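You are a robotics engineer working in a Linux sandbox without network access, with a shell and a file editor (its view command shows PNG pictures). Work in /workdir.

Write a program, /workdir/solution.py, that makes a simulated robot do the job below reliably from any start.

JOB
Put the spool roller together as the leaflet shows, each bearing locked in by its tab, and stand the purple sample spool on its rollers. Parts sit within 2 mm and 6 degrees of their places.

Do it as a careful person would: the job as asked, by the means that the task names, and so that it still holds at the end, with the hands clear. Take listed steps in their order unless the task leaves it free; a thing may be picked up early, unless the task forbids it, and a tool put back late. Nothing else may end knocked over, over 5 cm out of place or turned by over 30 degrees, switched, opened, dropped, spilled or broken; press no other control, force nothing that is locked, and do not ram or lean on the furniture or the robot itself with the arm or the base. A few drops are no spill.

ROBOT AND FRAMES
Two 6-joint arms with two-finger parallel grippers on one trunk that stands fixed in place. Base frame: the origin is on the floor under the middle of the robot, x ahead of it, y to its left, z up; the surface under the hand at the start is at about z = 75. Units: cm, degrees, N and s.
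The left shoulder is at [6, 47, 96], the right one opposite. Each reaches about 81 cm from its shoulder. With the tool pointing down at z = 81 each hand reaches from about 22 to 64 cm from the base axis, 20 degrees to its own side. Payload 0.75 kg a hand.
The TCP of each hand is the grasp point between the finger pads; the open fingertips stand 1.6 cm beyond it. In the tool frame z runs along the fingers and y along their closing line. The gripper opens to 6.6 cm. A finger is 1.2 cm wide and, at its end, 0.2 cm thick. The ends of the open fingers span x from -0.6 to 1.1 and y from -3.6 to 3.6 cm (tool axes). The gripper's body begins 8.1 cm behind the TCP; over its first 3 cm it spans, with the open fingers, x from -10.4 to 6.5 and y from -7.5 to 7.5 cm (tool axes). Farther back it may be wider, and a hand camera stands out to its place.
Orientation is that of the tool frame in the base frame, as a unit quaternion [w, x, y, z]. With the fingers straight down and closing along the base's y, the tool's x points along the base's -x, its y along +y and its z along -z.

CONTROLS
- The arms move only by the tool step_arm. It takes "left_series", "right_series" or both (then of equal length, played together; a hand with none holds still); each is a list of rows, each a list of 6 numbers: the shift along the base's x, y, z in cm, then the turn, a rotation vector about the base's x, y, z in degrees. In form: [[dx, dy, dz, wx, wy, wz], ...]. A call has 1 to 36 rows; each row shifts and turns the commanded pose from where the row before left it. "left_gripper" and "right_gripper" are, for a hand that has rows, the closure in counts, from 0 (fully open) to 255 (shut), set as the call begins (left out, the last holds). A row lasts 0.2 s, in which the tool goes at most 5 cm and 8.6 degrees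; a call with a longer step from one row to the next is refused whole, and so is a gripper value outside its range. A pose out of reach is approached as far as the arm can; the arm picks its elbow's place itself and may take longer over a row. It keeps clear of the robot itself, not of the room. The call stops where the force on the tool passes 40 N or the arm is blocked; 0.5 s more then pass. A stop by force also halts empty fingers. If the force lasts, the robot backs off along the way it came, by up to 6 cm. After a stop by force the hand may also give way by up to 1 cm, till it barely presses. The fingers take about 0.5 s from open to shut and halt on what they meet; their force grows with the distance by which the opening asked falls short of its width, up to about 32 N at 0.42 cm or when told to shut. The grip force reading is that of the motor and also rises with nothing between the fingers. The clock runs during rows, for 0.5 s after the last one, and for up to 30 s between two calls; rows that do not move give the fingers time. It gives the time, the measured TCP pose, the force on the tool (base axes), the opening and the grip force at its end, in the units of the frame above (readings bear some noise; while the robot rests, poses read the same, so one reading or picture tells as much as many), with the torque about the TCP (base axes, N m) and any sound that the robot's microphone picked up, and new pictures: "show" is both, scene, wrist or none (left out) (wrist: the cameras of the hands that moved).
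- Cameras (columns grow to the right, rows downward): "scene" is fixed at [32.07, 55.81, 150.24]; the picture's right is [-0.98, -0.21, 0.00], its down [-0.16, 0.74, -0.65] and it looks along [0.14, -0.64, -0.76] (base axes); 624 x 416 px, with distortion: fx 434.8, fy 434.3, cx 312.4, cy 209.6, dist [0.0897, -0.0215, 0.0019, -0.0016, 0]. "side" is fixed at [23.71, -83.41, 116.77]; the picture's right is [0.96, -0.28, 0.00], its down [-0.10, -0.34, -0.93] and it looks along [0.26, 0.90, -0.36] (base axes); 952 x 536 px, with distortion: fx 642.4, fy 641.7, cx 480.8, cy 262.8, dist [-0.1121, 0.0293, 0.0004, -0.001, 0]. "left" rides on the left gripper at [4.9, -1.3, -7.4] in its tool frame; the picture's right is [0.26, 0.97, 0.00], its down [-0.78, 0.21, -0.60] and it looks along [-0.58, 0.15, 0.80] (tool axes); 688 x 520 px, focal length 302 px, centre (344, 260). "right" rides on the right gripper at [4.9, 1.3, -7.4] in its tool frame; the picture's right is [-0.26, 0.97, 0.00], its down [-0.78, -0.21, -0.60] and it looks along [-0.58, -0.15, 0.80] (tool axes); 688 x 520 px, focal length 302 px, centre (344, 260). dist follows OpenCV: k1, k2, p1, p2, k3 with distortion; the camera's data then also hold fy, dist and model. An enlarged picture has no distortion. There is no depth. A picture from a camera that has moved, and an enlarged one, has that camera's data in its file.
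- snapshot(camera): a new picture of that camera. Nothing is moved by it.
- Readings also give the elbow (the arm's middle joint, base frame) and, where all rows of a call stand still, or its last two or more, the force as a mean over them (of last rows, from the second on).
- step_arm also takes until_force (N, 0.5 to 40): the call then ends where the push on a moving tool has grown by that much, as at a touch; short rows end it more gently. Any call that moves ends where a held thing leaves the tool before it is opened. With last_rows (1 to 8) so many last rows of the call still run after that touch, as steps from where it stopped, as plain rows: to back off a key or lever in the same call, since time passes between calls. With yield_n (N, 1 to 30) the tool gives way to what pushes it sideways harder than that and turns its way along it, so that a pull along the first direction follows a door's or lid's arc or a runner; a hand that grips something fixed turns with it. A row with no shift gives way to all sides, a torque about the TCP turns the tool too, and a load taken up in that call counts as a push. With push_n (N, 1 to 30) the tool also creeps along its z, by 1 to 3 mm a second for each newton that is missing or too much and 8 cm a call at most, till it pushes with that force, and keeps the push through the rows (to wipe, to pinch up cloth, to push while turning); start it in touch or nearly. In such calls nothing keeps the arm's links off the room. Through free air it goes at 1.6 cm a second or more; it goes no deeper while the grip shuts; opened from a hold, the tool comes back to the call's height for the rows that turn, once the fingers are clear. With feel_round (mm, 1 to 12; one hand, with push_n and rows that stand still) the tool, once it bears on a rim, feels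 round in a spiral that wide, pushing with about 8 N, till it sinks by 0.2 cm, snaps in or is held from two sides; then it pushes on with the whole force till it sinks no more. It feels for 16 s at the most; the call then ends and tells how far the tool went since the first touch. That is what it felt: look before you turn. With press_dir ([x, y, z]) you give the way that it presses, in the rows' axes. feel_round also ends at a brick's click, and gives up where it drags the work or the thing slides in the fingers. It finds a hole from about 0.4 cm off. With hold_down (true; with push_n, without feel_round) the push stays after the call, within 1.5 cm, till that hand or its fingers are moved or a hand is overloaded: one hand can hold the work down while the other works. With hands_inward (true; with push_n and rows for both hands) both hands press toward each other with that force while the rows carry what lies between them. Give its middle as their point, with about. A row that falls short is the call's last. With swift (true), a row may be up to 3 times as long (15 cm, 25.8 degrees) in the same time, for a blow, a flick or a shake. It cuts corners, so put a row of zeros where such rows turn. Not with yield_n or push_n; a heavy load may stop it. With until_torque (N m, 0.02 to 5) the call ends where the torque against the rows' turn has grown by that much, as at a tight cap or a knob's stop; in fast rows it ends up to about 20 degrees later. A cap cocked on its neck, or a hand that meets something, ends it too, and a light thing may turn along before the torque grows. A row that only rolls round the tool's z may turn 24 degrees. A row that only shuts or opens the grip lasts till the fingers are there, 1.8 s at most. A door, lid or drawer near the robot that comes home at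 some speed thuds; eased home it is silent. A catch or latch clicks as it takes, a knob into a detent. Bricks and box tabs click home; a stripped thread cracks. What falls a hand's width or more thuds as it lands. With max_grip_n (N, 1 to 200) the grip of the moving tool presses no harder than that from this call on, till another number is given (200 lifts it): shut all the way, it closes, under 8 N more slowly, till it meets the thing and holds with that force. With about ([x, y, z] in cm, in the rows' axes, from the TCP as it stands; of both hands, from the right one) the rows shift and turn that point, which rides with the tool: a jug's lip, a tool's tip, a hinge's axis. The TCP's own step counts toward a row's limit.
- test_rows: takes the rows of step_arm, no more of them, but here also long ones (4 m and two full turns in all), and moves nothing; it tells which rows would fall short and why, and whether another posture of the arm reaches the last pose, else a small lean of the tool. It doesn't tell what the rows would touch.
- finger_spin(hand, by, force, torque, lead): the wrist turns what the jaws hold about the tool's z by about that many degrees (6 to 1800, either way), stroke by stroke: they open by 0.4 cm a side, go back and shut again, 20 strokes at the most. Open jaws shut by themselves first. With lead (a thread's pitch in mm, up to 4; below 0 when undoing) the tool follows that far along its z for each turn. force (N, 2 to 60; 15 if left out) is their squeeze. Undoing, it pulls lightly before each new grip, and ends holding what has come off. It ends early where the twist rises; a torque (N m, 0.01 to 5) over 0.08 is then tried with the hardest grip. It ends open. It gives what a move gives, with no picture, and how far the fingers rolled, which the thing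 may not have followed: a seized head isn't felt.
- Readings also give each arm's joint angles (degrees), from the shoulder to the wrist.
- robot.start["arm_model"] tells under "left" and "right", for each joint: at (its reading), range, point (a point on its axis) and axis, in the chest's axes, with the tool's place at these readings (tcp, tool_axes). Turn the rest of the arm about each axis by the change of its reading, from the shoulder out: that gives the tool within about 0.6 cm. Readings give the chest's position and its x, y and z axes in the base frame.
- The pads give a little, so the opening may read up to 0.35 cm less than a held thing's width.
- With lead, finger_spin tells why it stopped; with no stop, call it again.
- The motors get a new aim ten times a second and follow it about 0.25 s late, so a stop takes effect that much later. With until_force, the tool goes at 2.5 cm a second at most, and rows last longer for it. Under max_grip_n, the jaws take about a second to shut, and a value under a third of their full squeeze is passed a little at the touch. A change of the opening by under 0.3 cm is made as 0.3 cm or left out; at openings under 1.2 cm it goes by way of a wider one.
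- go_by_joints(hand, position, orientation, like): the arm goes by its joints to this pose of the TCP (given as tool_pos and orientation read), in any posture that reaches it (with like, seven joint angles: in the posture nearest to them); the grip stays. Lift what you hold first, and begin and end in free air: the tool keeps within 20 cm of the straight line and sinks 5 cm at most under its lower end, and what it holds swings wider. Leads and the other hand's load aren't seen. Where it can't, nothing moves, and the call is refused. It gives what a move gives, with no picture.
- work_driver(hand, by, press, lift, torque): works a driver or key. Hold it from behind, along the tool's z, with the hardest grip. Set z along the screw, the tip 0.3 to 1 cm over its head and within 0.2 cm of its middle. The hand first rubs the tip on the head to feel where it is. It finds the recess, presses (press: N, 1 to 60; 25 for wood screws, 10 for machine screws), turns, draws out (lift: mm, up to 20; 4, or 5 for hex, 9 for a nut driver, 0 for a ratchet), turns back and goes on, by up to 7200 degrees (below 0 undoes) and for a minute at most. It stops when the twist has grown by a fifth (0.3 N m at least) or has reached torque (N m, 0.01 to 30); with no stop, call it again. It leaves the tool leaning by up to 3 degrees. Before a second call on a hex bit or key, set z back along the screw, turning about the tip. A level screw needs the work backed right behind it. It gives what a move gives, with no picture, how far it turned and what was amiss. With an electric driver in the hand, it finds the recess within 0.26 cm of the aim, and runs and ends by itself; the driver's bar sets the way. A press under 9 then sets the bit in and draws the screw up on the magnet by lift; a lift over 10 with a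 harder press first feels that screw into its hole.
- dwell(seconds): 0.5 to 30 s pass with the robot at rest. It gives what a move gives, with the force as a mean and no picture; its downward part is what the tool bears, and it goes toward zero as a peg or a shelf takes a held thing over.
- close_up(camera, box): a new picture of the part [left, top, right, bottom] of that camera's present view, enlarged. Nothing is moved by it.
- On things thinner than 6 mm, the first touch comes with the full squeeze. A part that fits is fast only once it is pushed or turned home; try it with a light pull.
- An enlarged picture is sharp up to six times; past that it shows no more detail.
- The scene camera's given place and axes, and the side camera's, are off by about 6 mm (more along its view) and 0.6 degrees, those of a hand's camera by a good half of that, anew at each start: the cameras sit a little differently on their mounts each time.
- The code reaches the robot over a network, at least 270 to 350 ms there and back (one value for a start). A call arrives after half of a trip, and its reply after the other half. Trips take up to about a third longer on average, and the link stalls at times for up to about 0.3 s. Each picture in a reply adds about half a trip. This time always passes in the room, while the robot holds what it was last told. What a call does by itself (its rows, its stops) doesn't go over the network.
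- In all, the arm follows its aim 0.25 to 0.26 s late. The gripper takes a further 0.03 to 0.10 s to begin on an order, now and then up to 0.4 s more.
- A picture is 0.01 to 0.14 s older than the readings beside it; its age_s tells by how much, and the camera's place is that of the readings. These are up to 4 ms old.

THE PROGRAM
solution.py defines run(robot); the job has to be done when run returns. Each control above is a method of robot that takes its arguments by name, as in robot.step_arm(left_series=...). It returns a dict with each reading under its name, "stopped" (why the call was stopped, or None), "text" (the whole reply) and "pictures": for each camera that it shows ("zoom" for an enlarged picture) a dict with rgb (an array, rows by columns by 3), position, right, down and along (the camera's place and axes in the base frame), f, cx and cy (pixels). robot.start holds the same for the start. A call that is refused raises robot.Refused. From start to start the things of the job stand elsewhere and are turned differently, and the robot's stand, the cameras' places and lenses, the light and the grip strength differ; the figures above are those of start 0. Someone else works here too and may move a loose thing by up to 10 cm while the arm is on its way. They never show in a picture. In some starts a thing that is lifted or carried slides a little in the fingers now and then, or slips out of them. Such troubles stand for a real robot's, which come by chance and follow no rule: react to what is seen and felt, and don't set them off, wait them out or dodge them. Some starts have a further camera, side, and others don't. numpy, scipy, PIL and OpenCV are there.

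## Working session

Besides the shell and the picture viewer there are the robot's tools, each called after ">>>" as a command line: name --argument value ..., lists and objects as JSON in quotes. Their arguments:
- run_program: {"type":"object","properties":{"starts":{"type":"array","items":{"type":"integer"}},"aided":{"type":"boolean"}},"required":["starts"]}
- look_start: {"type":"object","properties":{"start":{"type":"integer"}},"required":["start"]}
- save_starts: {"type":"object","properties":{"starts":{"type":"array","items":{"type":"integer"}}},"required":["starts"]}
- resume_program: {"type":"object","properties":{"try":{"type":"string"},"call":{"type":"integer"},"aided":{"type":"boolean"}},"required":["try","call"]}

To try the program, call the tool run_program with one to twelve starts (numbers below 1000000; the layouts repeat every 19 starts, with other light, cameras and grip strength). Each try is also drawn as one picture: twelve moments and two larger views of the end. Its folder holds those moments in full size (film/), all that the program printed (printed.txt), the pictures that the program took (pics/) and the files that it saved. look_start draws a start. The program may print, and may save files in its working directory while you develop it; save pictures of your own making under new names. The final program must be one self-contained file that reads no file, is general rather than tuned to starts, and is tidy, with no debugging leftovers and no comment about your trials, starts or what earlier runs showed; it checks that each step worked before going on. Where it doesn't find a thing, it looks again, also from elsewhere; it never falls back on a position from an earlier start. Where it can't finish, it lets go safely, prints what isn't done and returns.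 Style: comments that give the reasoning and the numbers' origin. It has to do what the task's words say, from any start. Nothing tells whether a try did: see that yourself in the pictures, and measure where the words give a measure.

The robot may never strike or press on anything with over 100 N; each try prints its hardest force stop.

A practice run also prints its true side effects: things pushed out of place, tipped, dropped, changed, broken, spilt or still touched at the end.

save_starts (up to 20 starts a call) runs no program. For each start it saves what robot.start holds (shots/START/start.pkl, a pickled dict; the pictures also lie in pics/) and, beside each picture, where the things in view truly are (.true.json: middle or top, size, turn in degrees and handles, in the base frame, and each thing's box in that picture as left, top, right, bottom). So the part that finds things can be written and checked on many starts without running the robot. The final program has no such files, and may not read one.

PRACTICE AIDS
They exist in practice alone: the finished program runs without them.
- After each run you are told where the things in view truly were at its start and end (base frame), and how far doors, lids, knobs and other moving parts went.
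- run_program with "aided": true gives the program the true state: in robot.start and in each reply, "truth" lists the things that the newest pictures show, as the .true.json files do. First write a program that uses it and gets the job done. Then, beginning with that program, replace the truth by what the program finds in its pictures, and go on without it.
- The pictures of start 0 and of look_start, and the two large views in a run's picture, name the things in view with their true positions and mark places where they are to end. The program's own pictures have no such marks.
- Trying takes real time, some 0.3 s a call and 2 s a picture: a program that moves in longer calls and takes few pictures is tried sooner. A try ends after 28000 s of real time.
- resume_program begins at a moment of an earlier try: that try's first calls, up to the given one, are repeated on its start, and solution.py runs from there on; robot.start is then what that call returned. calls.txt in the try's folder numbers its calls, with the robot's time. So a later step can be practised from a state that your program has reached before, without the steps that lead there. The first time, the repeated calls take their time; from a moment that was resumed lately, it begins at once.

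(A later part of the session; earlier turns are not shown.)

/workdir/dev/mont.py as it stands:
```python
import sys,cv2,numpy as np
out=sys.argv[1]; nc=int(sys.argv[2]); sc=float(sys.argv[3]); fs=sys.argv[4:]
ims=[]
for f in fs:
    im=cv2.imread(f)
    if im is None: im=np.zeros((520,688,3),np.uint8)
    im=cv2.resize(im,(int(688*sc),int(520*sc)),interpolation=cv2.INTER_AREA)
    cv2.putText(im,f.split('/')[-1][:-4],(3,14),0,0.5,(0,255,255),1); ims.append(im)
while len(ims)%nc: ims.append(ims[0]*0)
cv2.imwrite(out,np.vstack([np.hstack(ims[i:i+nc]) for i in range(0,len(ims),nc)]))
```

>>> run_program --starts '[234,235,238,239,241,242,243,244,245,246,247,248]'

```text
start 234: the program ran to its end; ended at 1801 s after 826 calls; force stops 0; side effects: none; picture: runs/056_start234/film.png
truly, at the start (base frame, cm): roller base middle [52.9, -3.5, 75.7], turned 178.0 degrees; side frame middle [46.8, 10.2, 77.9], turned 89.0 degrees; roller middle [53.1, 18.5, 76.7], turned -91.0 degrees; small bearing middle [41.9, 15.7, 76.5], turned -91.0 degrees; locking tab middle [41.5, 20.5, 77.2], turned -91.0 degrees; small bearing middle [46.9, 15.6, 76.5], turned -91.0 degrees; locking tab middle [46.9, 20.4, 77.2], turned -91.0 degrees; side frame middle [46.8, -19.2, 77.9], turned -90.0 degrees; roller middle [53.0, -27.5, 76.7], turned -90.0 degrees; small bearing middle [41.0, -22.7, 76.5], turned 144.0 degrees; locking tab middle [41.3, -29.3, 77.2], turned -90.0 degrees; small bearing middle [46.8, -24.5, 76.5], turned -90.0 degrees; locking tab middle [44.3, -32.5, 75.9], turned -76.0 degrees; filament guide middle [47.1, 30.6, 77.7], turned -91.0 degrees; sample spool middle [46.9, -40.3, 82.0], turned -90.0 degrees; roller tray middle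 [47.0, 22.6, 75.6], turned -91.0 degrees
truly, at the end (base frame, cm): roller base middle [43.3, -3.2, 75.7], turned -89.0 degrees; side frame middle [43.3, 1.1, 77.9], turned 91.0 degrees; roller middle [46.4, -3.1, 78.8], turned -89.0 degrees; small bearing middle [46.3, 0.7, 78.8], turned -89.0 degrees; locking tab middle [46.3, 1.2, 80.0], turned -89.0 degrees; small bearing middle [40.3, 0.6, 78.8], turned -89.0 degrees; locking tab middle [40.3, 1.1, 80.0], turned -89.0 degrees; side frame middle [43.4, -7.5, 77.9], turned -89.0 degrees; roller middle [40.3, -3.2, 78.8], turned 91.0 degrees; small bearing middle [46.4, -6.9, 78.8], turned -89.0 degrees; locking tab middle [40.4, -7.6, 80.0], turned -89.0 degrees; small bearing middle [40.3, -7.0, 78.8], turned 91.0 degrees; locking tab middle [46.4, -7.5, 80.0], turned 91.0 degrees; filament guide middle [37.7, -3.3, 77.7], turned -89.0 degrees; sample spool middle [43.3, -3.0, 85.5], turned -89.0 degrees; spool tray middle [47.0, -31.3, 75.6], turned -90.0 degrees

start 235: the program ran to its end; ended at 1920 s after 576 calls; force stops 0; side effects: sr roller1 on the floor; picture: runs/056_start235/film.png
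truly, at the start (base frame, cm): roller base middle [50.1, -4.6, 75.7], turned 72.0 degrees; side frame middle [51.7, 10.5, 77.9], turned 95.0 degrees; roller middle [57.1, 19.3, 76.7], turned -85.0 degrees; small bearing middle [46.2, 15.4, 76.5], turned -85.0 degrees; locking tab middle [45.3, 20.1, 77.2], turned -85.0 degrees; small bearing middle [51.2, 15.8, 76.5], turned -85.0 degrees; locking tab middle [50.8, 20.6, 77.2], turned -85.0 degrees; side frame middle [51.8, -19.2, 77.9], turned -90.0 degrees; roller middle [58.0, -27.5, 76.7], turned -90.0 degrees; small bearing middle [46.8, -26.6, 76.5], turned 52.0 degrees; locking tab middle [46.3, -29.3, 77.2], turned -90.0 degrees; small bearing middle [53.6, -24.6, 76.5], turned 1.0 degrees; locking tab middle [53.7, -30.4, 76.3], turned 121.0 degrees; filament guide middle [49.9, 30.8, 77.7], turned -85.0 degrees; sample spool middle [51.9, -40.3, 82.0], turned -90.0 degrees; spool tray middle [51.8, -31.5, 75.6], turned -90.0 degrees
truly, at the end (base frame, cm): roller base middle [47.8, -2.7, 75.7], turned -90.0 degrees; side frame middle [47.8, 1.6, 77.9], turned 90.0 degrees; roller middle [44.8, -3.1, 80.3], turned -90.0 degrees; small bearing middle [46.3, 15.4, 76.5], turned -85.0 degrees; locking tab middle [45.4, 20.2, 77.2], turned -85.0 degrees; small bearing middle [51.2, 15.9, 76.5], turned -85.0 degrees; locking tab middle [50.9, 20.6, 77.2], turned -85.0 degrees; side frame middle [47.9, -7.0, 77.9], turned -90.0 degrees; roller middle [53.1, -16.4, 1.3], turned 2.0 degrees; small bearing middle [46.8, -26.6, 76.5], turned 52.0 degrees; locking tab middle [46.4, -29.3, 77.2], turned -90.0 degrees; small bearing middle [53.6, -24.6, 76.5], turned 1.0 degrees; locking tab middle [53.7,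 -30.4, 76.3], turned 121.0 degrees; filament guide middle [50.0, 30.8, 77.7], turned -85.0 degrees; sample spool middle [51.9, -40.3, 82.0], turned -90.0 degrees; spool tray middle [51.9, -31.5, 75.6], turned -90.0 degrees
truly, parts that move: brass insert slides from 0 (shut) to 3 (open) mm: 0 at the start, 0 to 0 on the way, 0 at the end; insert press knob slides from 0 (shut) to 75 (open) mm: -0 at the start, -0 to -0 on the way, -0 at the end

start 238: the program ran to its end; ended at 2476 s after 1111 calls; force stops 0; side effects: none; picture: runs/056_start238/film.png
truly, at the start (base frame, cm): roller base middle [52.9, -7.8, 75.7], turned 165.0 degrees; side frame middle [48.6, 7.3, 77.9], turned 90.0 degrees; roller middle [54.7, 15.7, 76.7], turned -90.0 degrees; small bearing middle [43.5, 12.6, 76.5], turned -90.0 degrees; locking tab middle [43.0, 17.4, 77.2], turned -90.0 degrees; small bearing middle [48.5, 12.6, 76.5], turned -90.0 degrees; locking tab middle [48.5, 17.4, 77.2], turned -90.0 degrees; side frame middle [46.8, -24.2, 77.9], turned -90.0 degrees; roller middle [53.0, -32.5, 76.7], turned -90.0 degrees; small bearing middle [41.8, -29.5, 76.5], turned -90.0 degrees; locking tab middle [41.3, -34.3, 77.2], turned -90.0 degrees; small bearing middle [46.8, -29.5, 76.5], turned -90.0 degrees; locking tab middle [46.8, -34.3, 77.2], turned -90.0 degrees; filament guide middle [48.5, 27.6, 77.7], turned -90.0 degrees; sample spool middle [46.7, -46.3, 82.0], turned -86.0 degrees; roller tray middle [48.5, 19.6, 75.6], turned -90.0 degrees
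truly, at the end (base frame, cm): roller base middle [43.0, -7.0, 75.7], turned -91.0 degrees; side frame middle [43.2, -2.7, 77.9], turned 89.0 degrees; roller middle [46.1, -7.1, 78.8], turned -91.0 degrees; small bearing middle [46.2, -3.1, 78.8], turned -91.0 degrees; locking tab middle [46.2, -2.6, 80.0], turned -91.0 degrees; small bearing middle [40.2, -3.1, 78.8], turned -91.0 degrees; locking tab middle [40.2, -2.5, 80.0], turned -91.0 degrees; side frame middle [43.0, -11.3, 77.9], turned -91.0 degrees; roller middle [40.0, -6.9, 78.8], turned 88.0 degrees; small bearing middle [46.0, -10.9, 78.8], turned -91.0 degrees; locking tab middle [40.0, -11.3, 80.0], turned -91.0 degrees; small bearing middle [40.0, -10.8, 78.8], turned 88.0 degrees; locking tab middle [45.9, -11.4, 80.0], turned 89.0 degrees; filament guide middle [37.4, -6.9, 77.7], turned -91.0 degrees; sample spool middle [43.1, -7.0, 85.5], turned -91.0 degrees; spool tray middle [46.7, -36.5, 75.6], turned -90.0 degrees
truly, parts that move: brass insert slides from 0 (shut) to 3 (open) mm: 0 at the start, 0 to 0 on the way, 0 at the end

start 239: the program ran to its end; ended at 1755 s after 790 calls; force stops 0; side effects: none; picture: runs/056_start239/film.png
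truly, at the start (base frame, cm): roller base middle [55.5, 5.1, 75.7], turned -163.0 degrees; side frame middle [45.4, 19.0, 77.9], turned 90.0 degrees; roller middle [51.7, 27.3, 76.7], turned -90.0 degrees; small bearing middle [40.4, 24.4, 76.5], turned -90.0 degrees; locking tab middle [40.0, 29.2, 77.2], turned -90.0 degrees; small bearing middle [45.4, 24.4, 76.5], turned -90.0 degrees; locking tab middle [45.5, 29.2, 77.2], turned -90.0 degrees; side frame middle [46.8, -9.2, 77.9], turned -90.0 degrees; roller middle [53.0, -17.5, 76.7], turned -90.0 degrees; small bearing middle [41.8, -14.5, 76.5], turned -90.0 degrees; locking tab middle [44.4, -23.6, 75.9], turned 140.0 degrees; small bearing middle [46.8, -14.5, 76.5], turned -90.0 degrees; locking tab middle [46.8, -19.3, 77.2], turned -90.0 degrees; filament guide middle [45.6, 39.4, 77.7], turned -90.0 degrees; sample spool middle [46.9, -30.3, 82.0], turned -90.0 degrees; spool tray middle [46.8, -21.5, 75.6], turned -90.0 degrees
truly, at the end (base frame, cm): roller base middle [41.2, 3.2, 75.7], turned -92.0 degrees; side frame middle [41.4, 7.6, 77.9], turned 88.0 degrees; roller middle [38.2, 3.4, 78.8], turned -92.0 degrees; small bearing middle [44.4, 7.0, 78.8], turned -92.0 degrees; locking tab middle [44.3, 7.5, 80.0], turned -92.0 degrees; small bearing middle [38.3, 7.2, 78.8], turned -92.0 degrees; locking tab middle [38.4, 7.7, 80.0], turned -92.0 degrees; side frame middle [41.1, -1.1, 77.9], turned -92.0 degrees; roller middle [44.2, 3.2, 78.8], turned -92.0 degrees; small bearing middle [44.1, -0.7, 78.8], turned 88.0 degrees; locking tab middle [44.1, -1.2, 80.0], turned 88.0 degrees; small bearing middle [38.1, -0.5, 78.8], turned 88.0 degrees; locking tab middle [38.1, -1.0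, 80.0], turned 88.0 degrees; filament guide middle [35.6, 3.5, 77.7], turned -92.0 degrees; sample spool middle [41.2, 3.3, 85.5], turned -92.0 degrees; roller tray middle [45.7, 31.4, 75.6], turned -90.0 degrees

start 241: the program ran to its end; ended at 1794 s after 785 calls; force stops 0; side effects: none; picture: runs/056_start241/film.png
truly, at the start (base frame, cm): roller base middle [51.1, 0.0, 75.7], turned -95.0 degrees; side frame middle [47.4, 14.3, 77.9], turned 89.0 degrees; roller middle [53.8, 22.5, 76.7], turned -91.0 degrees; small bearing middle [42.5, 19.7, 76.5], turned -91.0 degrees; locking tab middle [42.1, 24.5, 77.2], turned -91.0 degrees; small bearing middle [47.5, 19.6, 76.5], turned -91.0 degrees; locking tab middle [47.6, 24.4, 77.2], turned -91.0 degrees; side frame middle [47.5, -14.4, 77.9], turned -91.0 degrees; roller middle [51.6, -27.9, 76.7], turned 134.0 degrees; small bearing middle [42.4, -19.7, 76.5], turned -91.0 degrees; locking tab middle [41.9, -24.5, 77.2], turned -91.0 degrees; small bearing middle [48.6, -17.6, 76.5], turned -81.0 degrees; locking tab middle [44.6, -30.2, 75.9], turned -178.0 degrees; filament guide middle [47.8, 34.6, 77.7], turned -91.0 degrees; sample spool middle [47.1, -38.9, 82.0], turned 88.0 degrees; spool tray middle [47.3, -26.7, 75.6], turned -91.0 degrees
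truly, at the end (base frame, cm): roller base middle [43.8, 0.1, 75.7], turned -89.0 degrees; side frame middle [43.7, 4.4, 77.9], turned 91.0 degrees; roller middle [46.8, 0.1, 78.8], turned -89.0 degrees; small bearing middle [46.7, 3.9, 78.8], turned -89.0 degrees; locking tab middle [46.7, 4.5, 80.0], turned -89.0 degrees; small bearing middle [40.7, 3.9, 78.8], turned -89.0 degrees; locking tab middle [40.7, 4.4, 80.0], turned -89.0 degrees; side frame middle [43.8, -4.2, 77.9], turned -89.0 degrees; roller middle [40.7, 0.0, 78.8], turned 91.0 degrees; small bearing middle [40.8, -3.8, 78.8], turned -89.0 degrees; locking tab middle [40.9, -4.3, 80.0], turned -89.0 degrees; locking tab middle [46.8, -4.3, 80.0], turned 91.0 degrees; filament guide middle [38.2, 0.0, 77.7], turned -88.0 degrees; sample spool middle [43.7, -0.1, 85.5], turned 91.0 degrees; spool tray middle [47.3, -26.7, 75.6], turned -91.0 degrees; roller tray middle [47.8, 26.5, 75.6], turned -91.0 degrees
truly, parts that move: brass insert slides from 0 (shut) to 3 (open) mm: 0 at the start, 0 to 0 on the way, 0 at the end

start 242: the program ran to its end; ended at 1658 s after 733 calls; force stops 0; side effects: none; picture: runs/056_start242/film.png
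truly, at the start (base frame, cm): roller base middle [47.7, -10.5, 75.7], turned -87.0 degrees; side frame middle [46.3, 6.7, 77.9], turned 85.0 degrees; roller middle [53.2, 14.4, 76.7], turned -95.0 degrees; small bearing middle [41.8, 12.5, 76.5], turned -95.0 degrees; locking tab middle [41.7, 17.3, 77.2], turned -95.0 degrees; small bearing middle [46.7, 12.0, 76.5], turned -95.0 degrees; locking tab middle [47.2, 16.8, 77.2], turned -95.0 degrees; side frame middle [47.0, -23.4, 77.9], turned -89.0 degrees; roller middle [53.0, -34.2, 76.7], turned 84.0 degrees; small bearing middle [42.1, -28.8, 76.5], turned -89.0 degrees; locking tab middle [41.7, -33.6, 77.2], turned -89.0 degrees; small bearing middle [47.1, -28.7, 76.5], turned -89.0 degrees; locking tab middle [47.8, -39.5, 75.9], turned -109.0 degrees; filament guide middle [48.2, 27.0, 77.7], turned -95.0 degrees; sample spool middle [47.5, -44.5, 82.0], turned -89.0 degrees; roller tray middle [47.4, 19.0, 75.6], turned -95.0 degrees
truly, at the end (base frame, cm): roller base middle [42.3, -7.2, 75.7], turned -89.0 degrees; side frame middle [42.3, -2.9, 77.9], turned 91.0 degrees; roller middle [45.4, -7.2, 78.8], turned -89.0 degrees; small bearing middle [39.3, -3.4, 78.8], turned -89.0 degrees; locking tab middle [39.3, -2.8, 80.0], turned -89.0 degrees; small bearing middle [45.4, -3.3, 78.8], turned -89.0 degrees; locking tab middle [45.3, -2.8, 80.0], turned -89.0 degrees; side frame middle [42.4, -11.6, 77.9], turned -89.0 degrees; roller middle [39.3, -7.3, 78.8], turned -89.0 degrees; small bearing middle [45.4, -11.1, 78.8], turned 91.0 degrees; locking tab middle [39.4, -11.6, 80.0], turned -89.0 degrees; locking tab middle [45.4, -11.6, 80.0], turned 91.0 degrees; filament guide middle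 [36.7, -7.3, 77.7], turned -89.0 degrees; sample spool middle [42.4, -7.1, 85.5], turned -90.0 degrees; spool tray middle [47.3, -35.8, 75.6], turned -89.0 degrees; roller tray middle [47.4, 18.9, 75.6], turned -95.0 degrees

start 243: the program ran to its end; ended at 1539 s after 699 calls; force stops 0; side effects: none; picture: runs/056_start243/film.png
truly, at the start (base frame, cm): roller base middle [42.5, -10.0, 75.7], turned -90.0 degrees; side frame middle [35.5, 3.7, 77.9], turned 83.0 degrees; roller middle [42.6, 11.3, 76.7], turned -97.0 degrees; small bearing middle [31.1, 9.6, 76.5], turned -97.0 degrees; locking tab middle [31.2, 14.4, 77.2], turned -97.0 degrees; small bearing middle [36.1, 9.0, 76.5], turned -97.0 degrees; locking tab middle [36.7, 13.8, 77.2], turned -97.0 degrees; side frame middle [36.1, -23.8, 77.9], turned -87.0 degrees; roller middle [42.7, -31.8, 76.7], turned -87.0 degrees; small bearing middle [31.4, -29.4, 76.5], turned -87.0 degrees; locking tab middle [31.1, -34.2, 77.2], turned -87.0 degrees; small bearing middle [39.0, -30.0, 76.5], turned 118.0 degrees; locking tab middle [39.1, -36.4, 75.9], turned 150.0 degrees; filament guide middle [37.8, 23.9, 77.7], turned -97.0 degrees; sample spool middle [37.3, -44.9, 82.0], turned -87.0 degrees; roller tray middle [36.9, 16.0, 75.6], turned -97.0 degrees
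truly, at the end (base frame, cm): roller base middle [33.6, -8.4, 75.7], turned -91.0 degrees; side frame middle [33.6, -4.1, 77.9], turned 89.0 degrees; roller middle [30.5, -8.4, 78.8], turned -91.0 degrees; small bearing middle [30.6, -4.6, 78.8], turned 89.0 degrees; locking tab middle [36.6, -4.1, 80.0], turned -91.0 degrees; small bearing middle [36.6, -4.7, 78.8], turned -91.0 degrees; locking tab middle [30.6, -4.0, 80.0], turned -91.0 degrees; side frame middle [33.5, -12.7, 77.9], turned -91.0 degrees; roller middle [36.6, -8.5, 78.8], turned 89.0 degrees; small bearing middle [30.5, -12.2, 78.8], turned 89.0 degrees; locking tab middle [36.5, -12.8, 80.0], turned -91.0 degrees; locking tab middle [30.5, -12.8, 80.0], turned 89.0 degrees; filament guide middle [28.0, -8.4, 77.7], turned -91.0 degrees; sample spool middle [33.6, -8.4, 85.5], turned -91.0 degrees; spool tray middle [36.7, -36.1, 75.6], turned -87.0 degrees; roller tray middle [36.9, 15.8, 75.6], turned -96.0 degrees
truly, parts that move: brass insert slides from 0 (shut) to 3 (open) mm: 0 at the start, 0 to 0 on the way, 0 at the end

start 244: the program ran to its end; ended at 1610 s after 716 calls; force stops 0; side effects: none; picture: runs/056_start244/film.png
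truly, at the start (base frame, cm): roller base middle [55.9, -4.4, 75.7], turned -86.0 degrees; side frame middle [48.3, 9.0, 77.9], turned 95.0 degrees; roller middle [53.8, 17.9, 76.7], turned -85.0 degrees; small bearing middle [42.9, 13.9, 76.5], turned -85.0 degrees; locking tab middle [42.0, 18.6, 77.2], turned -85.0 degrees; small bearing middle [47.9, 14.3, 76.5], turned -85.0 degrees; locking tab middle [47.5, 19.1, 77.2], turned -85.0 degrees; side frame middle [47.3, -19.0, 77.9], turned -89.0 degrees; roller middle [53.7, -27.3, 76.7], turned -89.0 degrees; small bearing middle [42.4, -24.5, 76.5], turned -89.0 degrees; locking tab middle [42.0, -29.3, 77.2], turned -89.0 degrees; small bearing middle [47.4, -24.4, 76.5], turned -89.0 degrees; locking tab middle [45.1, -33.9, 75.9], turned 97.0 degrees; filament guide middle [46.6, 29.3, 77.7], turned -85.0 degrees; sample spool middle [47.8, -40.2, 82.0], turned -89.0 degrees; roller tray middle [47.3, 21.3, 75.6], turned -85.0 degrees
truly, at the end (base frame, cm): roller base middle [43.1, -4.0, 75.7], turned -89.0 degrees; side frame middle [43.1, 0.3, 77.9], turned 91.0 degrees; roller middle [46.2, -3.9, 78.8], turned -89.0 degrees; small bearing middle [46.1, -0.2, 78.8], turned -89.0 degrees; locking tab middle [46.1, 0.4, 80.0], turned -89.0 degrees; small bearing middle [40.1, -0.3, 78.8], turned -89.0 degrees; locking tab middle [40.1, 0.3, 80.0], turned -89.0 degrees; side frame middle [43.2, -8.3, 77.9], turned -89.0 degrees; roller middle [40.1, -4.1, 78.8], turned 91.0 degrees; small bearing middle [46.2, -7.8, 78.8], turned 91.0 degrees; locking tab middle [40.2, -8.5, 80.0], turned -89.0 degrees; small bearing middle [40.2, -7.9, 78.8], turned 91.0 degrees; locking tab middle [46.2, -8.4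, 80.0], turned 91.0 degrees; filament guide middle [37.5, -4.1, 77.7], turned -89.0 degrees; sample spool middle [43.2, -3.9, 85.5], turned -89.0 degrees; spool tray middle [47.5, -31.4, 75.6], turned -89.0 degrees

start 245: the program ran to its end; ended at 1942 s after 818 calls; force stops 0; side effects: none; picture: runs/056_start245/film.png
truly, at the start (base frame, cm): roller base middle [35.5, -9.6, 75.7], turned -169.0 degrees; side frame middle [37.3, 5.9, 77.9], turned 96.0 degrees; roller middle [42.6, 14.8, 76.7], turned -84.0 degrees; small bearing middle [31.7, 10.6, 76.5], turned -84.0 degrees; locking tab middle [30.7, 15.3, 77.2], turned -84.0 degrees; small bearing middle [36.7, 11.2, 76.5], turned -84.0 degrees; locking tab middle [36.2, 15.9, 77.2], turned -84.0 degrees; side frame middle [38.2, -25.1, 77.9], turned -91.0 degrees; roller middle [44.2, -33.5, 76.7], turned -91.0 degrees; small bearing middle [33.1, -30.3, 76.5], turned -91.0 degrees; locking tab middle [32.5, -35.1, 77.2], turned -91.0 degrees; small bearing middle [37.4, -33.6, 76.5], turned 167.0 degrees; locking tab middle [38.0, -35.2, 77.2], turned -91.0 degrees; filament guide middle [35.1, 26.1, 77.7], turned -84.0 degrees; sample spool middle [37.8, -46.2, 82.0], turned -91.0 degrees; roller tray middle [36.0, 18.1, 75.6], turned -84.0 degrees
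truly, at the end (base frame, cm): roller base middle [35.2, -8.8, 75.7], turned -88.0 degrees; side frame middle [35.3, -13.0, 77.9], turned -88.0 degrees; roller middle [38.2, -8.7, 78.8], turned 92.0 degrees; small bearing middle [38.4, -12.5, 78.8], turned -88.0 degrees; locking tab middle [32.1, -4.5, 80.0], turned -88.0 degrees; small bearing middle [32.1, -5.1, 78.8], turned 92.0 degrees; locking tab middle [38.1, -4.3, 80.0], turned -88.0 degrees; side frame middle [35.1, -4.5, 77.9], turned 92.0 degrees; roller middle [32.2, -8.9, 78.8], turned 92.0 degrees; small bearing middle [32.3, -12.7, 78.8], turned 92.0 degrees; locking tab middle [38.4, -13.0, 80.0], turned -88.0 degrees; small bearing middle [38.1, -4.9, 78.8], turned -88.0 degrees; locking tab middle [32.4, -13.2, 80.0], turned 92.0 degrees; filament guide middle [29.6, -8.9, 77.7], turned 93.0 degrees; sample spool middle [35.2, -8.9, 85.5], turned 92.0 degrees; spool tray middle [38.0, -37.4, 75.6], turned -91.0 degrees
truly, parts that move: brass insert slides from 0 (shut) to 3 (open) mm: 0 at the start, 0 to 0 on the way, 0 at the end

start 246: the program ran to its end; ended at 2217 s after 907 calls; force stops 0; side effects: none; picture: runs/056_start246/film.png
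truly, at the start (base frame, cm): roller base middle [39.0, 0.0, 75.7], turned -92.0 degrees; side frame middle [33.1, 14.8, 77.9], turned 96.0 degrees; roller middle [38.3, 23.8, 76.7], turned -84.0 degrees; small bearing middle [27.5, 19.5, 76.5], turned -84.0 degrees; locking tab middle [26.5, 24.3, 77.2], turned -84.0 degrees; small bearing middle [32.5, 20.1, 76.5], turned -84.0 degrees; locking tab middle [31.9, 24.9, 77.2], turned -84.0 degrees; side frame middle [32.0, -14.8, 77.9], turned -89.0 degrees; roller middle [38.4, -23.0, 76.7], turned -89.0 degrees; small bearing middle [27.1, -20.2, 76.5], turned -89.0 degrees; locking tab middle [26.7, -25.0, 77.2], turned -89.0 degrees; small bearing middle [35.3, -19.4, 76.5], turned -178.0 degrees; locking tab middle [33.7, -30.4, 75.9], turned 89.0 degrees; filament guide middle [30.8, 35.0, 77.7], turned -84.0 degrees; sample spool middle [32.5, -35.9, 82.0], turned -89.0 degrees; spool tray middle [32.3, -27.1, 75.6], turned -89.0 degrees
truly, at the end (base frame, cm): roller base middle [34.6, 0.3, 75.7], turned -88.0 degrees; side frame middle [34.4, 4.6, 77.9], turned 92.0 degrees; roller middle [37.6, 0.4, 78.8], turned -88.0 degrees; small bearing middle [37.5, 4.3, 78.8], turned 92.0 degrees; locking tab middle [37.4, 4.8, 80.0], turned -88.0 degrees; small bearing middle [31.4, 4.1, 78.8], turned 92.0 degrees; locking tab middle [31.4, 4.6, 80.0], turned -88.0 degrees; side frame middle [34.7, -4.0, 77.9], turned -88.0 degrees; roller middle [31.5, 0.2, 78.8], turned 92.0 degrees; locking tab middle [31.8, -4.2, 80.0], turned -88.0 degrees; small bearing middle [31.7, -3.6, 78.8], turned 92.0 degrees; locking tab middle [37.7, -4.0, 80.0], turned 92.0 degrees; filament guide middle [28.9, 0.1, 77.7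], turned -88.0 degrees; sample spool middle [34.6, 0.5, 85.5], turned -88.0 degrees; roller tray middle [31.6, 27.0, 75.6], turned -84.0 degrees; spool tray middle [32.2, -27.1, 75.6], turned -89.0 degrees
truly, parts that move: insert press knob slides from 0 (shut) to 75 (open) mm: -0 at the start, -0 to -0 on the way, -0 at the end; brass insert slides from 0 (shut) to 3 (open) mm: 0 at the start, 0 to 0 on the way, 0 at the end

start 247: the program ran to its end; ended at 2848 s after 1172 calls; force stops 0; side effects: none; picture: runs/056_start247/film.png
truly, at the start (base frame, cm): roller base middle [52.6, -4.0, 75.7], turned -78.0 degrees; side frame middle [47.2, 10.9, 77.9], turned 91.0 degrees; roller middle [53.2, 19.4, 76.7], turned -89.0 degrees; small bearing middle [42.0, 16.1, 76.5], turned -89.0 degrees; locking tab middle [41.4, 20.9, 77.2], turned -89.0 degrees; small bearing middle [47.0, 16.3, 76.5], turned -89.0 degrees; locking tab middle [46.9, 21.1, 77.2], turned -89.0 degrees; side frame middle [46.5, -18.5, 77.9], turned -93.0 degrees; roller middle [53.3, -31.1, 76.7], turned -123.0 degrees; small bearing middle [42.8, -22.0, 76.5], turned -51.0 degrees; locking tab middle [42.3, -33.4, 75.9], turned 32.0 degrees; small bearing middle [46.3, -23.8, 76.5], turned -93.0 degrees; locking tab middle [46.4, -33.1, 75.9], turned -10.0 degrees; filament guide middle [46.7, 31.3, 77.7], turned -89.0 degrees; sample spool middle [45.5, -39.6, 82.0], turned -93.0 degrees; spool tray middle [45.9, -30.8, 75.6], turned -93.0 degrees
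truly, at the end (base frame, cm): roller base middle [42.9, -2.3, 75.7], turned -90.0 degrees; side frame middle [42.9, 2.0, 77.9], turned 90.0 degrees; roller middle [39.9, -2.3, 78.8], turned -90.0 degrees; locking tab middle [39.9, 2.1, 80.0], turned -90.0 degrees; small bearing middle [39.9, 1.5, 78.8], turned -90.0 degrees; locking tab middle [45.9, 2.1, 80.0], turned 90.0 degrees; side frame middle [42.9, -6.6, 77.9], turned -90.0 degrees; roller middle [46.0, -2.2, 78.8], turned -90.0 degrees; small bearing middle [39.9, -6.2, 78.8], turned 90.0 degrees; locking tab middle [46.0, -6.6, 80.0], turned 90.0 degrees; small bearing middle [46.0, -6.1, 78.8], turned 90.0 degrees; locking tab middle [40.0, -6.7, 80.0], turned 90.0 degrees; filament guide middle [37.3, -2.3, 77.7], turned -89.0 degrees; sample spool middle [42.9, -2.0, 85.5], turned -90.0 degrees; spool tray middle [45.8, -30.8, 75.6], turned -93.0 degrees; roller tray middle [47.4, 23.1, 75.6], turned -88.0 degrees

start 248: the program ran to its end; ended at 1975 s after 871 calls; force stops 0; side effects: none; picture: runs/056_start248/film.png
truly, at the start (base frame, cm): roller base middle [55.2, 6.9, 75.7], turned 79.0 degrees; side frame middle [45.3, 22.1, 77.9], turned 88.0 degrees; roller middle [51.8, 30.2, 76.7], turned -92.0 degrees; small bearing middle [40.5, 27.6, 76.5], turned -92.0 degrees; locking tab middle [40.2, 32.4, 77.2], turned -92.0 degrees; small bearing middle [45.5, 27.4, 76.5], turned -92.0 degrees; locking tab middle [45.7, 32.2, 77.2], turned -92.0 degrees; side frame middle [46.4, -9.5, 77.9], turned -86.0 degrees; roller middle [53.1, -17.5, 76.7], turned -86.0 degrees; small bearing middle [41.7, -15.2, 76.5], turned -86.0 degrees; locking tab middle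 [41.6, -20.0, 77.2], turned -86.0 degrees; small bearing middle [45.7, -16.8, 76.5], turned 98.0 degrees; locking tab middle [48.8, -24.0, 75.9], turned -21.0 degrees; filament guide middle [46.0, 42.4, 77.7], turned -92.0 degrees; sample spool middle [47.9, -30.6, 82.0], turned -86.0 degrees; roller tray middle [45.7, 34.4, 75.6], turned -92.0 degrees
truly, at the end (base frame, cm): roller base middle [41.8, 4.9, 75.7], turned 89.0 degrees; side frame middle [41.8, 9.2, 77.9], turned 90.0 degrees; roller middle [38.8, 4.9, 78.8], turned -90.0 degrees; small bearing middle [44.8, 8.7, 78.8], turned -90.0 degrees; locking tab middle [44.8, 9.3, 80.0], turned -90.0 degrees; locking tab middle [38.8, 9.3, 80.0], turned -90.0 degrees; side frame middle [41.8, 0.6, 77.9], turned -90.0 degrees; roller middle [44.8, 4.9, 78.8], turned -90.0 degrees; small bearing middle [44.8, 1.0, 78.8], turned 90.0 degrees; locking tab middle [38.8, 0.5, 80.0], turned 90.0 degrees; small bearing middle [38.8, 1.1, 78.8], turned -90.0 degrees; locking tab middle [44.8, 0.5, 80.0], turned 90.0 degrees; filament guide middle [47.3, 6.0, 77.8], turned -95.0 degrees; sample spool middle [41.8, 4.7, 85.5], turned -90.0 degrees; roller tray middle [45.9, 34.2, 75.6], turned -92.0 degrees; red lead middle [48.3, -47.0, 75.2]
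```

```bash
cd /workdir/runs; for s in 234 235 238 239 241 242 243 244 245 246 247 248; do echo "=== $s"; sed 's/  */ /g; s/\[ /[/g' 056_start$s/log.txt | cut -c1-130 | grep -E 'CHAOS|Trying|FOUND|SHOVE|undone|While' | grep -v 'chaos: the held' | head -14; done
```

```text
=== 234
Trying again: the fingers do not get round the base
CHAOS drop 264 right roller [39.82 -3.44 78.78]
CHAOS drop 743 left guide [37.24 -3.58 78.84]
CHAOS drop 772 right spool [43.05 -3.43 85.56]
CHAOS regripped 4.95
Trying again: chaos: regripped
Trying again: the spool does not show between the fingers
undone {}
=== 235
Trying again: the fingers do not get round the base
 FOUND base [55.36 -7.42 75.65] up [-0. -0. 1.] yaw 85
CHAOS drop 236 right frame [47.36 -7.12 80.45]
CHAOS drop 255 right roller [44.86 -2.85 83.86]
Trying again: a roller is not to be found
CHAOS drop 373 left roller [56.78 19.33 78.72]
Trying again: a roller is not to be found
CHAOS drop 461 left roller [44.37 -2.76 81.36]
Trying again: a roller is not to be found
undone {'roller': 2, 'bearing': 4, 'tab': 4, 'guide': 1, 'spool': 1}
=== 238
CHAOS drop 217 right roller [45.96 -7.73 82.64]
 FOUND roller [46.5 -7.71 80.55] up [-0.05 0.42 0.91] yaw -6
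Trying again: the roller does not sit right
CHAOS drop 626 left tab [40.12 -2.98 83.1 ]
Trying again: a tab is not to be found
Trying again: the tab does not find the face of the frame
Trying again: the tab is not between its rails
undone {}
=== 239
CHAOS drop 177 left frame [45.5 19.56 80.36]
 FOUND frame [45.38 19.49 77.9 ] up [-0. -0. 1.] yaw 0
CHAOS drop 276 right roller [53.13 -16.95 78.97]
 FOUND roller [54.83 -17.18 76.7 ] up [-0. -0.05 1. ] yaw -11
CHAOS drop 368 right bearing [38.36 -1.89 81.01]
 FOUND bearing [33.23 -3.67 75.34] up [0. 1. 0.] yaw 0
Trying again: the bearing does not sit right
CHAOS drop 781 right spool [41.43 3.87 86.28]
undone {}
=== 241
CHAOS drop 177 right frame [43.27 -4.37 81.03]
CHAOS drop 199 right roller [40.27 0.05 82.52]
 FOUND roller [41.53 0.6 79.54] up [0.01 0.7 0.72] yaw -23
Trying again: the roller does not sit right
CHAOS drop 313 right bearing [40.63 -5.26 79.43]
CHAOS drop 331 left bearing [40.31 4.69 81.55]
undone {}
=== 242
CHAOS drop 167 right frame [46.84 -23.7 80.3 ]
 FOUND frame [46.94 -23.63 77.9 ] up [0. 0. 1.] yaw -179
CHAOS drop 250 left roller [45.22 -7.18 83.61]
CHAOS drop 693 left guide [36.76 -7.56 79.59]
CHAOS drop 723 right spool [42.38 -7.69 85.51]
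CHAOS regripped 4.98
Trying again: chaos: regripped
Trying again: stopped in row 4 (right hand): the held thing left the tool; the commanded pose is now the measured one
undone {}
=== 243
CHAOS drop 118 right base [34.01 -8.01 76.45]
 FOUND base [34.01 -8.05 75.64] up [0. 0. 1.] yaw 0
CHAOS drop 269 right bearing [31.13 -13.18 79.29]
undone {}
=== 244
CHAOS drop 116 right base [44.8 -3.85 77.93]
 FOUND base [44.79 -3.88 75.64] up [0. 0. 1.] yaw 0
CHAOS drop 183 left frame [44. 0.39 77.89]
CHAOS drop 219 right roller [40.97 -4.14 79.26]
CHAOS drop 280 right bearing [41.13 -9.25 79.27]
CHAOS drop 376 right bearing [47.1 -9.01 81.1 ]
undone {}
=== 245
CHAOS drop 160 right base [34.06 -8.75 76.58]
 FOUND base [34.12 -8.73 75.65] up [-0. 0. 1.] yaw -0
Trying again: stopped in row 8 (left hand): the held thing left the tool; the commanded pose is now the measured one
 FOUND frame [37.56 2.41 77.24] up [-0.01 1. -0.07] yaw 6
CHAOS drop 246 right frame [34.28 -4.81 78.75]
CHAOS drop 273 right roller [31.45 -9.1 79.81]
 FOUND roller [41.91 19.81 76.7 ] up [0. -0. 1.] yaw 8
CHAOS drop 343 right bearing [31.69 -14.29 78.79]
Trying again: the bearing sits badly in the fingers
Trying again: the bearing sits badly in the fingers
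Trying again: the bearing sits badly in the fingers
CHAOS drop 809 right spool [35.28 -9.39 86.89]
undone {}
=== 246
CHAOS drop 240 left roller [36.61 0.03 79.53]
CHAOS drop 503 left tab [37.08 4.66 82.05]
Trying again: a tab is not to be found
CHAOS drop 711 right tab [37.51 -3.99 81.01]
undone {}
=== 247
CHAOS drop 223 right roller [40.63 -2.89 83.68]
 FOUND roller [36.14 -2.14 77.09] up [-0.02 0.28 0.96] yaw -76
Trying again: the roller does not sit right
CHAOS drop 568 left tab [40.19 1.35 81.81]
 FOUND tab [39.6 1.52 80.95] up [-0. 0.07 1. ] yaw -0
Trying again: the tab does not sit right
 FOUND tab [39.59 1.5 80.93] up [-0. 0.06 1. ] yaw 1
 FOUND tab [39.57 1.49 80.9 ] up [-0.02 0.06 1. ] yaw 0
 FOUND tab [39.59 1.5 80.93] up [-0.02 0.05 1. ] yaw 1
Trying again: the fingers do not get round the tab
 FOUND tab [39.35 1.67 80.23] up [-0.03 0.03 1. ] yaw 7
Trying again: the fingers do not get round the tab
Trying again: the fingers do not get round the tab
Trying again: stopped in row 5 (left hand): the held thing left the tool; the commanded pose is now the measured one
=== 248
CHAOS drop 183 left frame [41.12 9.27 77.87]
 FOUND roller [51.2 35.54 76.7 ] up [0. 0. 1.] yaw 180
CHAOS drop 589 right tab [38.15 0.9 81.98]
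 FOUND tab [37.85 2.22 80.4 ] up [-0.05 0.96 0.28] yaw -160
Trying again: the tab does not sit right
 FOUND tab [37.86 2.21 80.41] up [0.04 0.99 -0.12] yaw -158
Trying again: the fingers do not get round the tab
Trying again: the fingers do not get round the tab
CHAOS drop 802 left guide [46.78 4.72 80.43]
Trying again: the spool stands on a flange
undone {}
```

```bash
cd /workdir/runs; sed 's/  */ /g; s/\[ /[/g' 056_start248/log.txt | cut -c1-170 | awk '/build_in guide/{f=1} f' | head -50
```

```text
== CP 787 build_in guide t 1786 cpu 259 pics 213
 look guide True [45.33 42.44 77.69] [0.1 -0.16 0. -0.03 -0.04 -0.17] sp 0.00 sh 0.93 vw 0.87 col 1.00 p150_look_guide
 take 790 left guide cost 1.6 w 1.00 gap 1.90 lean 15 [45.33 42.44 77.69]
 last look 0.98 p151_lastlook
 shut 0.97
 took gap 0.97 miss [0. -0.03 -0.05 0.06 0. 0. ]
CHAOS drop 802 left guide [46.78 4.72 80.43]
 shut 0.00
Trying again: chaos: the held thing left the tool
 recover 805 [(0.0, array([37.79, -2.68, 5.6 , 0.58, 0.84, -0.55]))]
 assembly 807 left True [-0.08 -0.01 0. 0.24 0.33 0.24] z 75.00 whole 0.91 sp 0.77 sh 1.00 vw 0.33 col 1.00 p152_asm
 sits 808 left guide True [0.03 0.01 0. -0.48 -2.5 0.56] sp 0.00 sh 0.79 vw 0.42 col 0.88 p153_sits
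== CP 808 build_in spool t 1832 cpu 263 pics 218
 take_aim 808 left q [41.2 45.61 55.9 14.81 65.93 129.25] slack [-0.03 -1.28 0.54 -0.2 -0.43 0.32] sag [-0.1 -0.37 0.52 0.19 -0.27 -0.33]
 look spool True [47.43 -30.44 81.99] [-0.03 -0.05 -0. -0.09 -0.01 0.01] sp 0.00 sh 0.95 vw 0.95 col 0.70 p154_look_spool
 take 814 right spool cost 7.8 w 5.00 gap 6.60 lean 30 [47.43 -30.44 81.99]
 last look 0.63 p155_lastlook
 shut 4.98
 took gap 4.98 miss [-0.12 0. 0.08 0. 0.17 0. ]
 hold 826 True [-0.13 -0.03 -0.06 0.18 -1.48 0.34] raw [-0.14 -0.03 -0.05 0.18 -1.59 0.34] lean 29 sp 0.00 sh 0.94 vw 0.94 col 0.70 p156_hold
 assembly 828 right True [0.03 -0.04 -0.01 -0.49 -0.16 -0.01] z 74.99 whole 0.78 sp 0.00 sh 0.94 vw 0.26 col 0.69 p157_asm
 centre_in 829
 straight_in 829
 glide 831 [0.13 0.14 0.3 0.34 -0.35 -0.08] F [-3.1 -5.5 -3.4]
 glide 833 [0.01 -0. 0.31 0.47 -0.24 -0.01] F [-1.8 -3.6 -2.7]
 glide 834 [-0.08 -0.17 -0.04 -0.08 0.01 0.17] F [3.6 9. -0.4]
 seat 834
 glide 835 [-0.12 -0.26 -0.03 -0.26 0.12 -0.03] F [-4.6 -9.8 -3.2]
 lean 836 [-0.14 0.06 0.01 0.03 0.01 0.14] F [4.1 9.6 -3.1]
 lean 837 [-0.41 -0.44 0.19 0.26 -0.01 -0.33] F [-1.7 -4.3 -1.6]
 glide 838 [-0.41 -0.27 0.22 -0.18 0.36 -0.18] F [6.2 9.8 -2.3]
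 glide 839 [-0.42 -0.26 0.22 -0.22 0.36 -0.29] F [5.1 8.1 -0.6]
 glide 840 [-0.36 -0.19 0.2 -0.1 0.23 -0.32] F [1.7 0.8 -2.5]
 glide 841 [-0.37 -0.28 0.19 -0.37 0.36 0. ] F [4.7 8.2 -0.7]
 glide 842 [-0.37 -0.22 0.19 -0.26 0.11 -0.03] F [4.7 8.5 -2.3]
 glide 843 [-0.44 -0.21 0.18 -0.4 0.36 -0.11] F [5.1 8.8 0.3]
Trying again: the spool stands on a flange
 recover 843 [(4.98, array([-1.09, -36.11, -5.01, -2.51, 1.74, 3.43]))]
== CP 844 build_in spool t 1916 cpu 267 pics 223
 hold 846 True [-0.01 -0. 0. 0.01 -0.04 0.01] raw [-0.01 -0. 0.01 0.01 -0.04 0.01] lean 31 sp 0.00 sh 0.94 vw 0.92 col 0.67 p158_hold
 assembly 848 right True [0.03 0.03 0.01 0.53 -0.37 0.37] z 75.00 whole 0.89 sp 0.11 sh 0.97 vw 0.17 col 0.62 p159_asm
 centre_in 849
 straight_in 849
 glide 851 [-0. 0.03 0.15 0.03 -0.18 0.05] F [4.2 10.2 -3.1]
 glide 852 [-0.12 -0.08 0.29 -0.23 0.06 -0. ] F [-0.5 0.6 -1.9]
 press 853 [-0.09 0.03 -0.08 0.11 -0.04 -0.09] F [0.5 2.4 3.6]
 seat 853
 glide 854 [-0.11 -0.01 -0.05 -0.03 -0.04 -0.17] F [0.8 2.2 -3.3]
 lean 855 [-0.09 0.29 -0.03 -0.08 0.07 0.1 ] F [3. 10.6 -2.3]
 lean 856 [-0.33 -0.4 0.26 0.13 0.05 -0.01] F [-3.6 -11.7 -3.6]
```

```bash
cd /workdir/runs/056_start248; ls | grep -E '^p1(5[2-9]|6)'; ls film; python3 ../../dev/mont.py /tmp/m.png 3 0.7 p152* p153* p157* p159* p16[0-2]*
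```

```text
p152_asm.jpg
p153_sits.jpg
p154_look_spool.jpg
p155_lastlook.jpg
p156_hold.jpg
p157_asm.jpg
p158_hold.jpg
p159_asm.jpg
p160_asm.jpg
p161_sits.jpg
00_0s.png
01_66s.png
02_115s.png
03_213s.png
04_308s.png
05_479s.png
06_659s.png
07_964s.png
08_1126s.png
09_1397s.png
10_1634s.png
11_1975s.png
```

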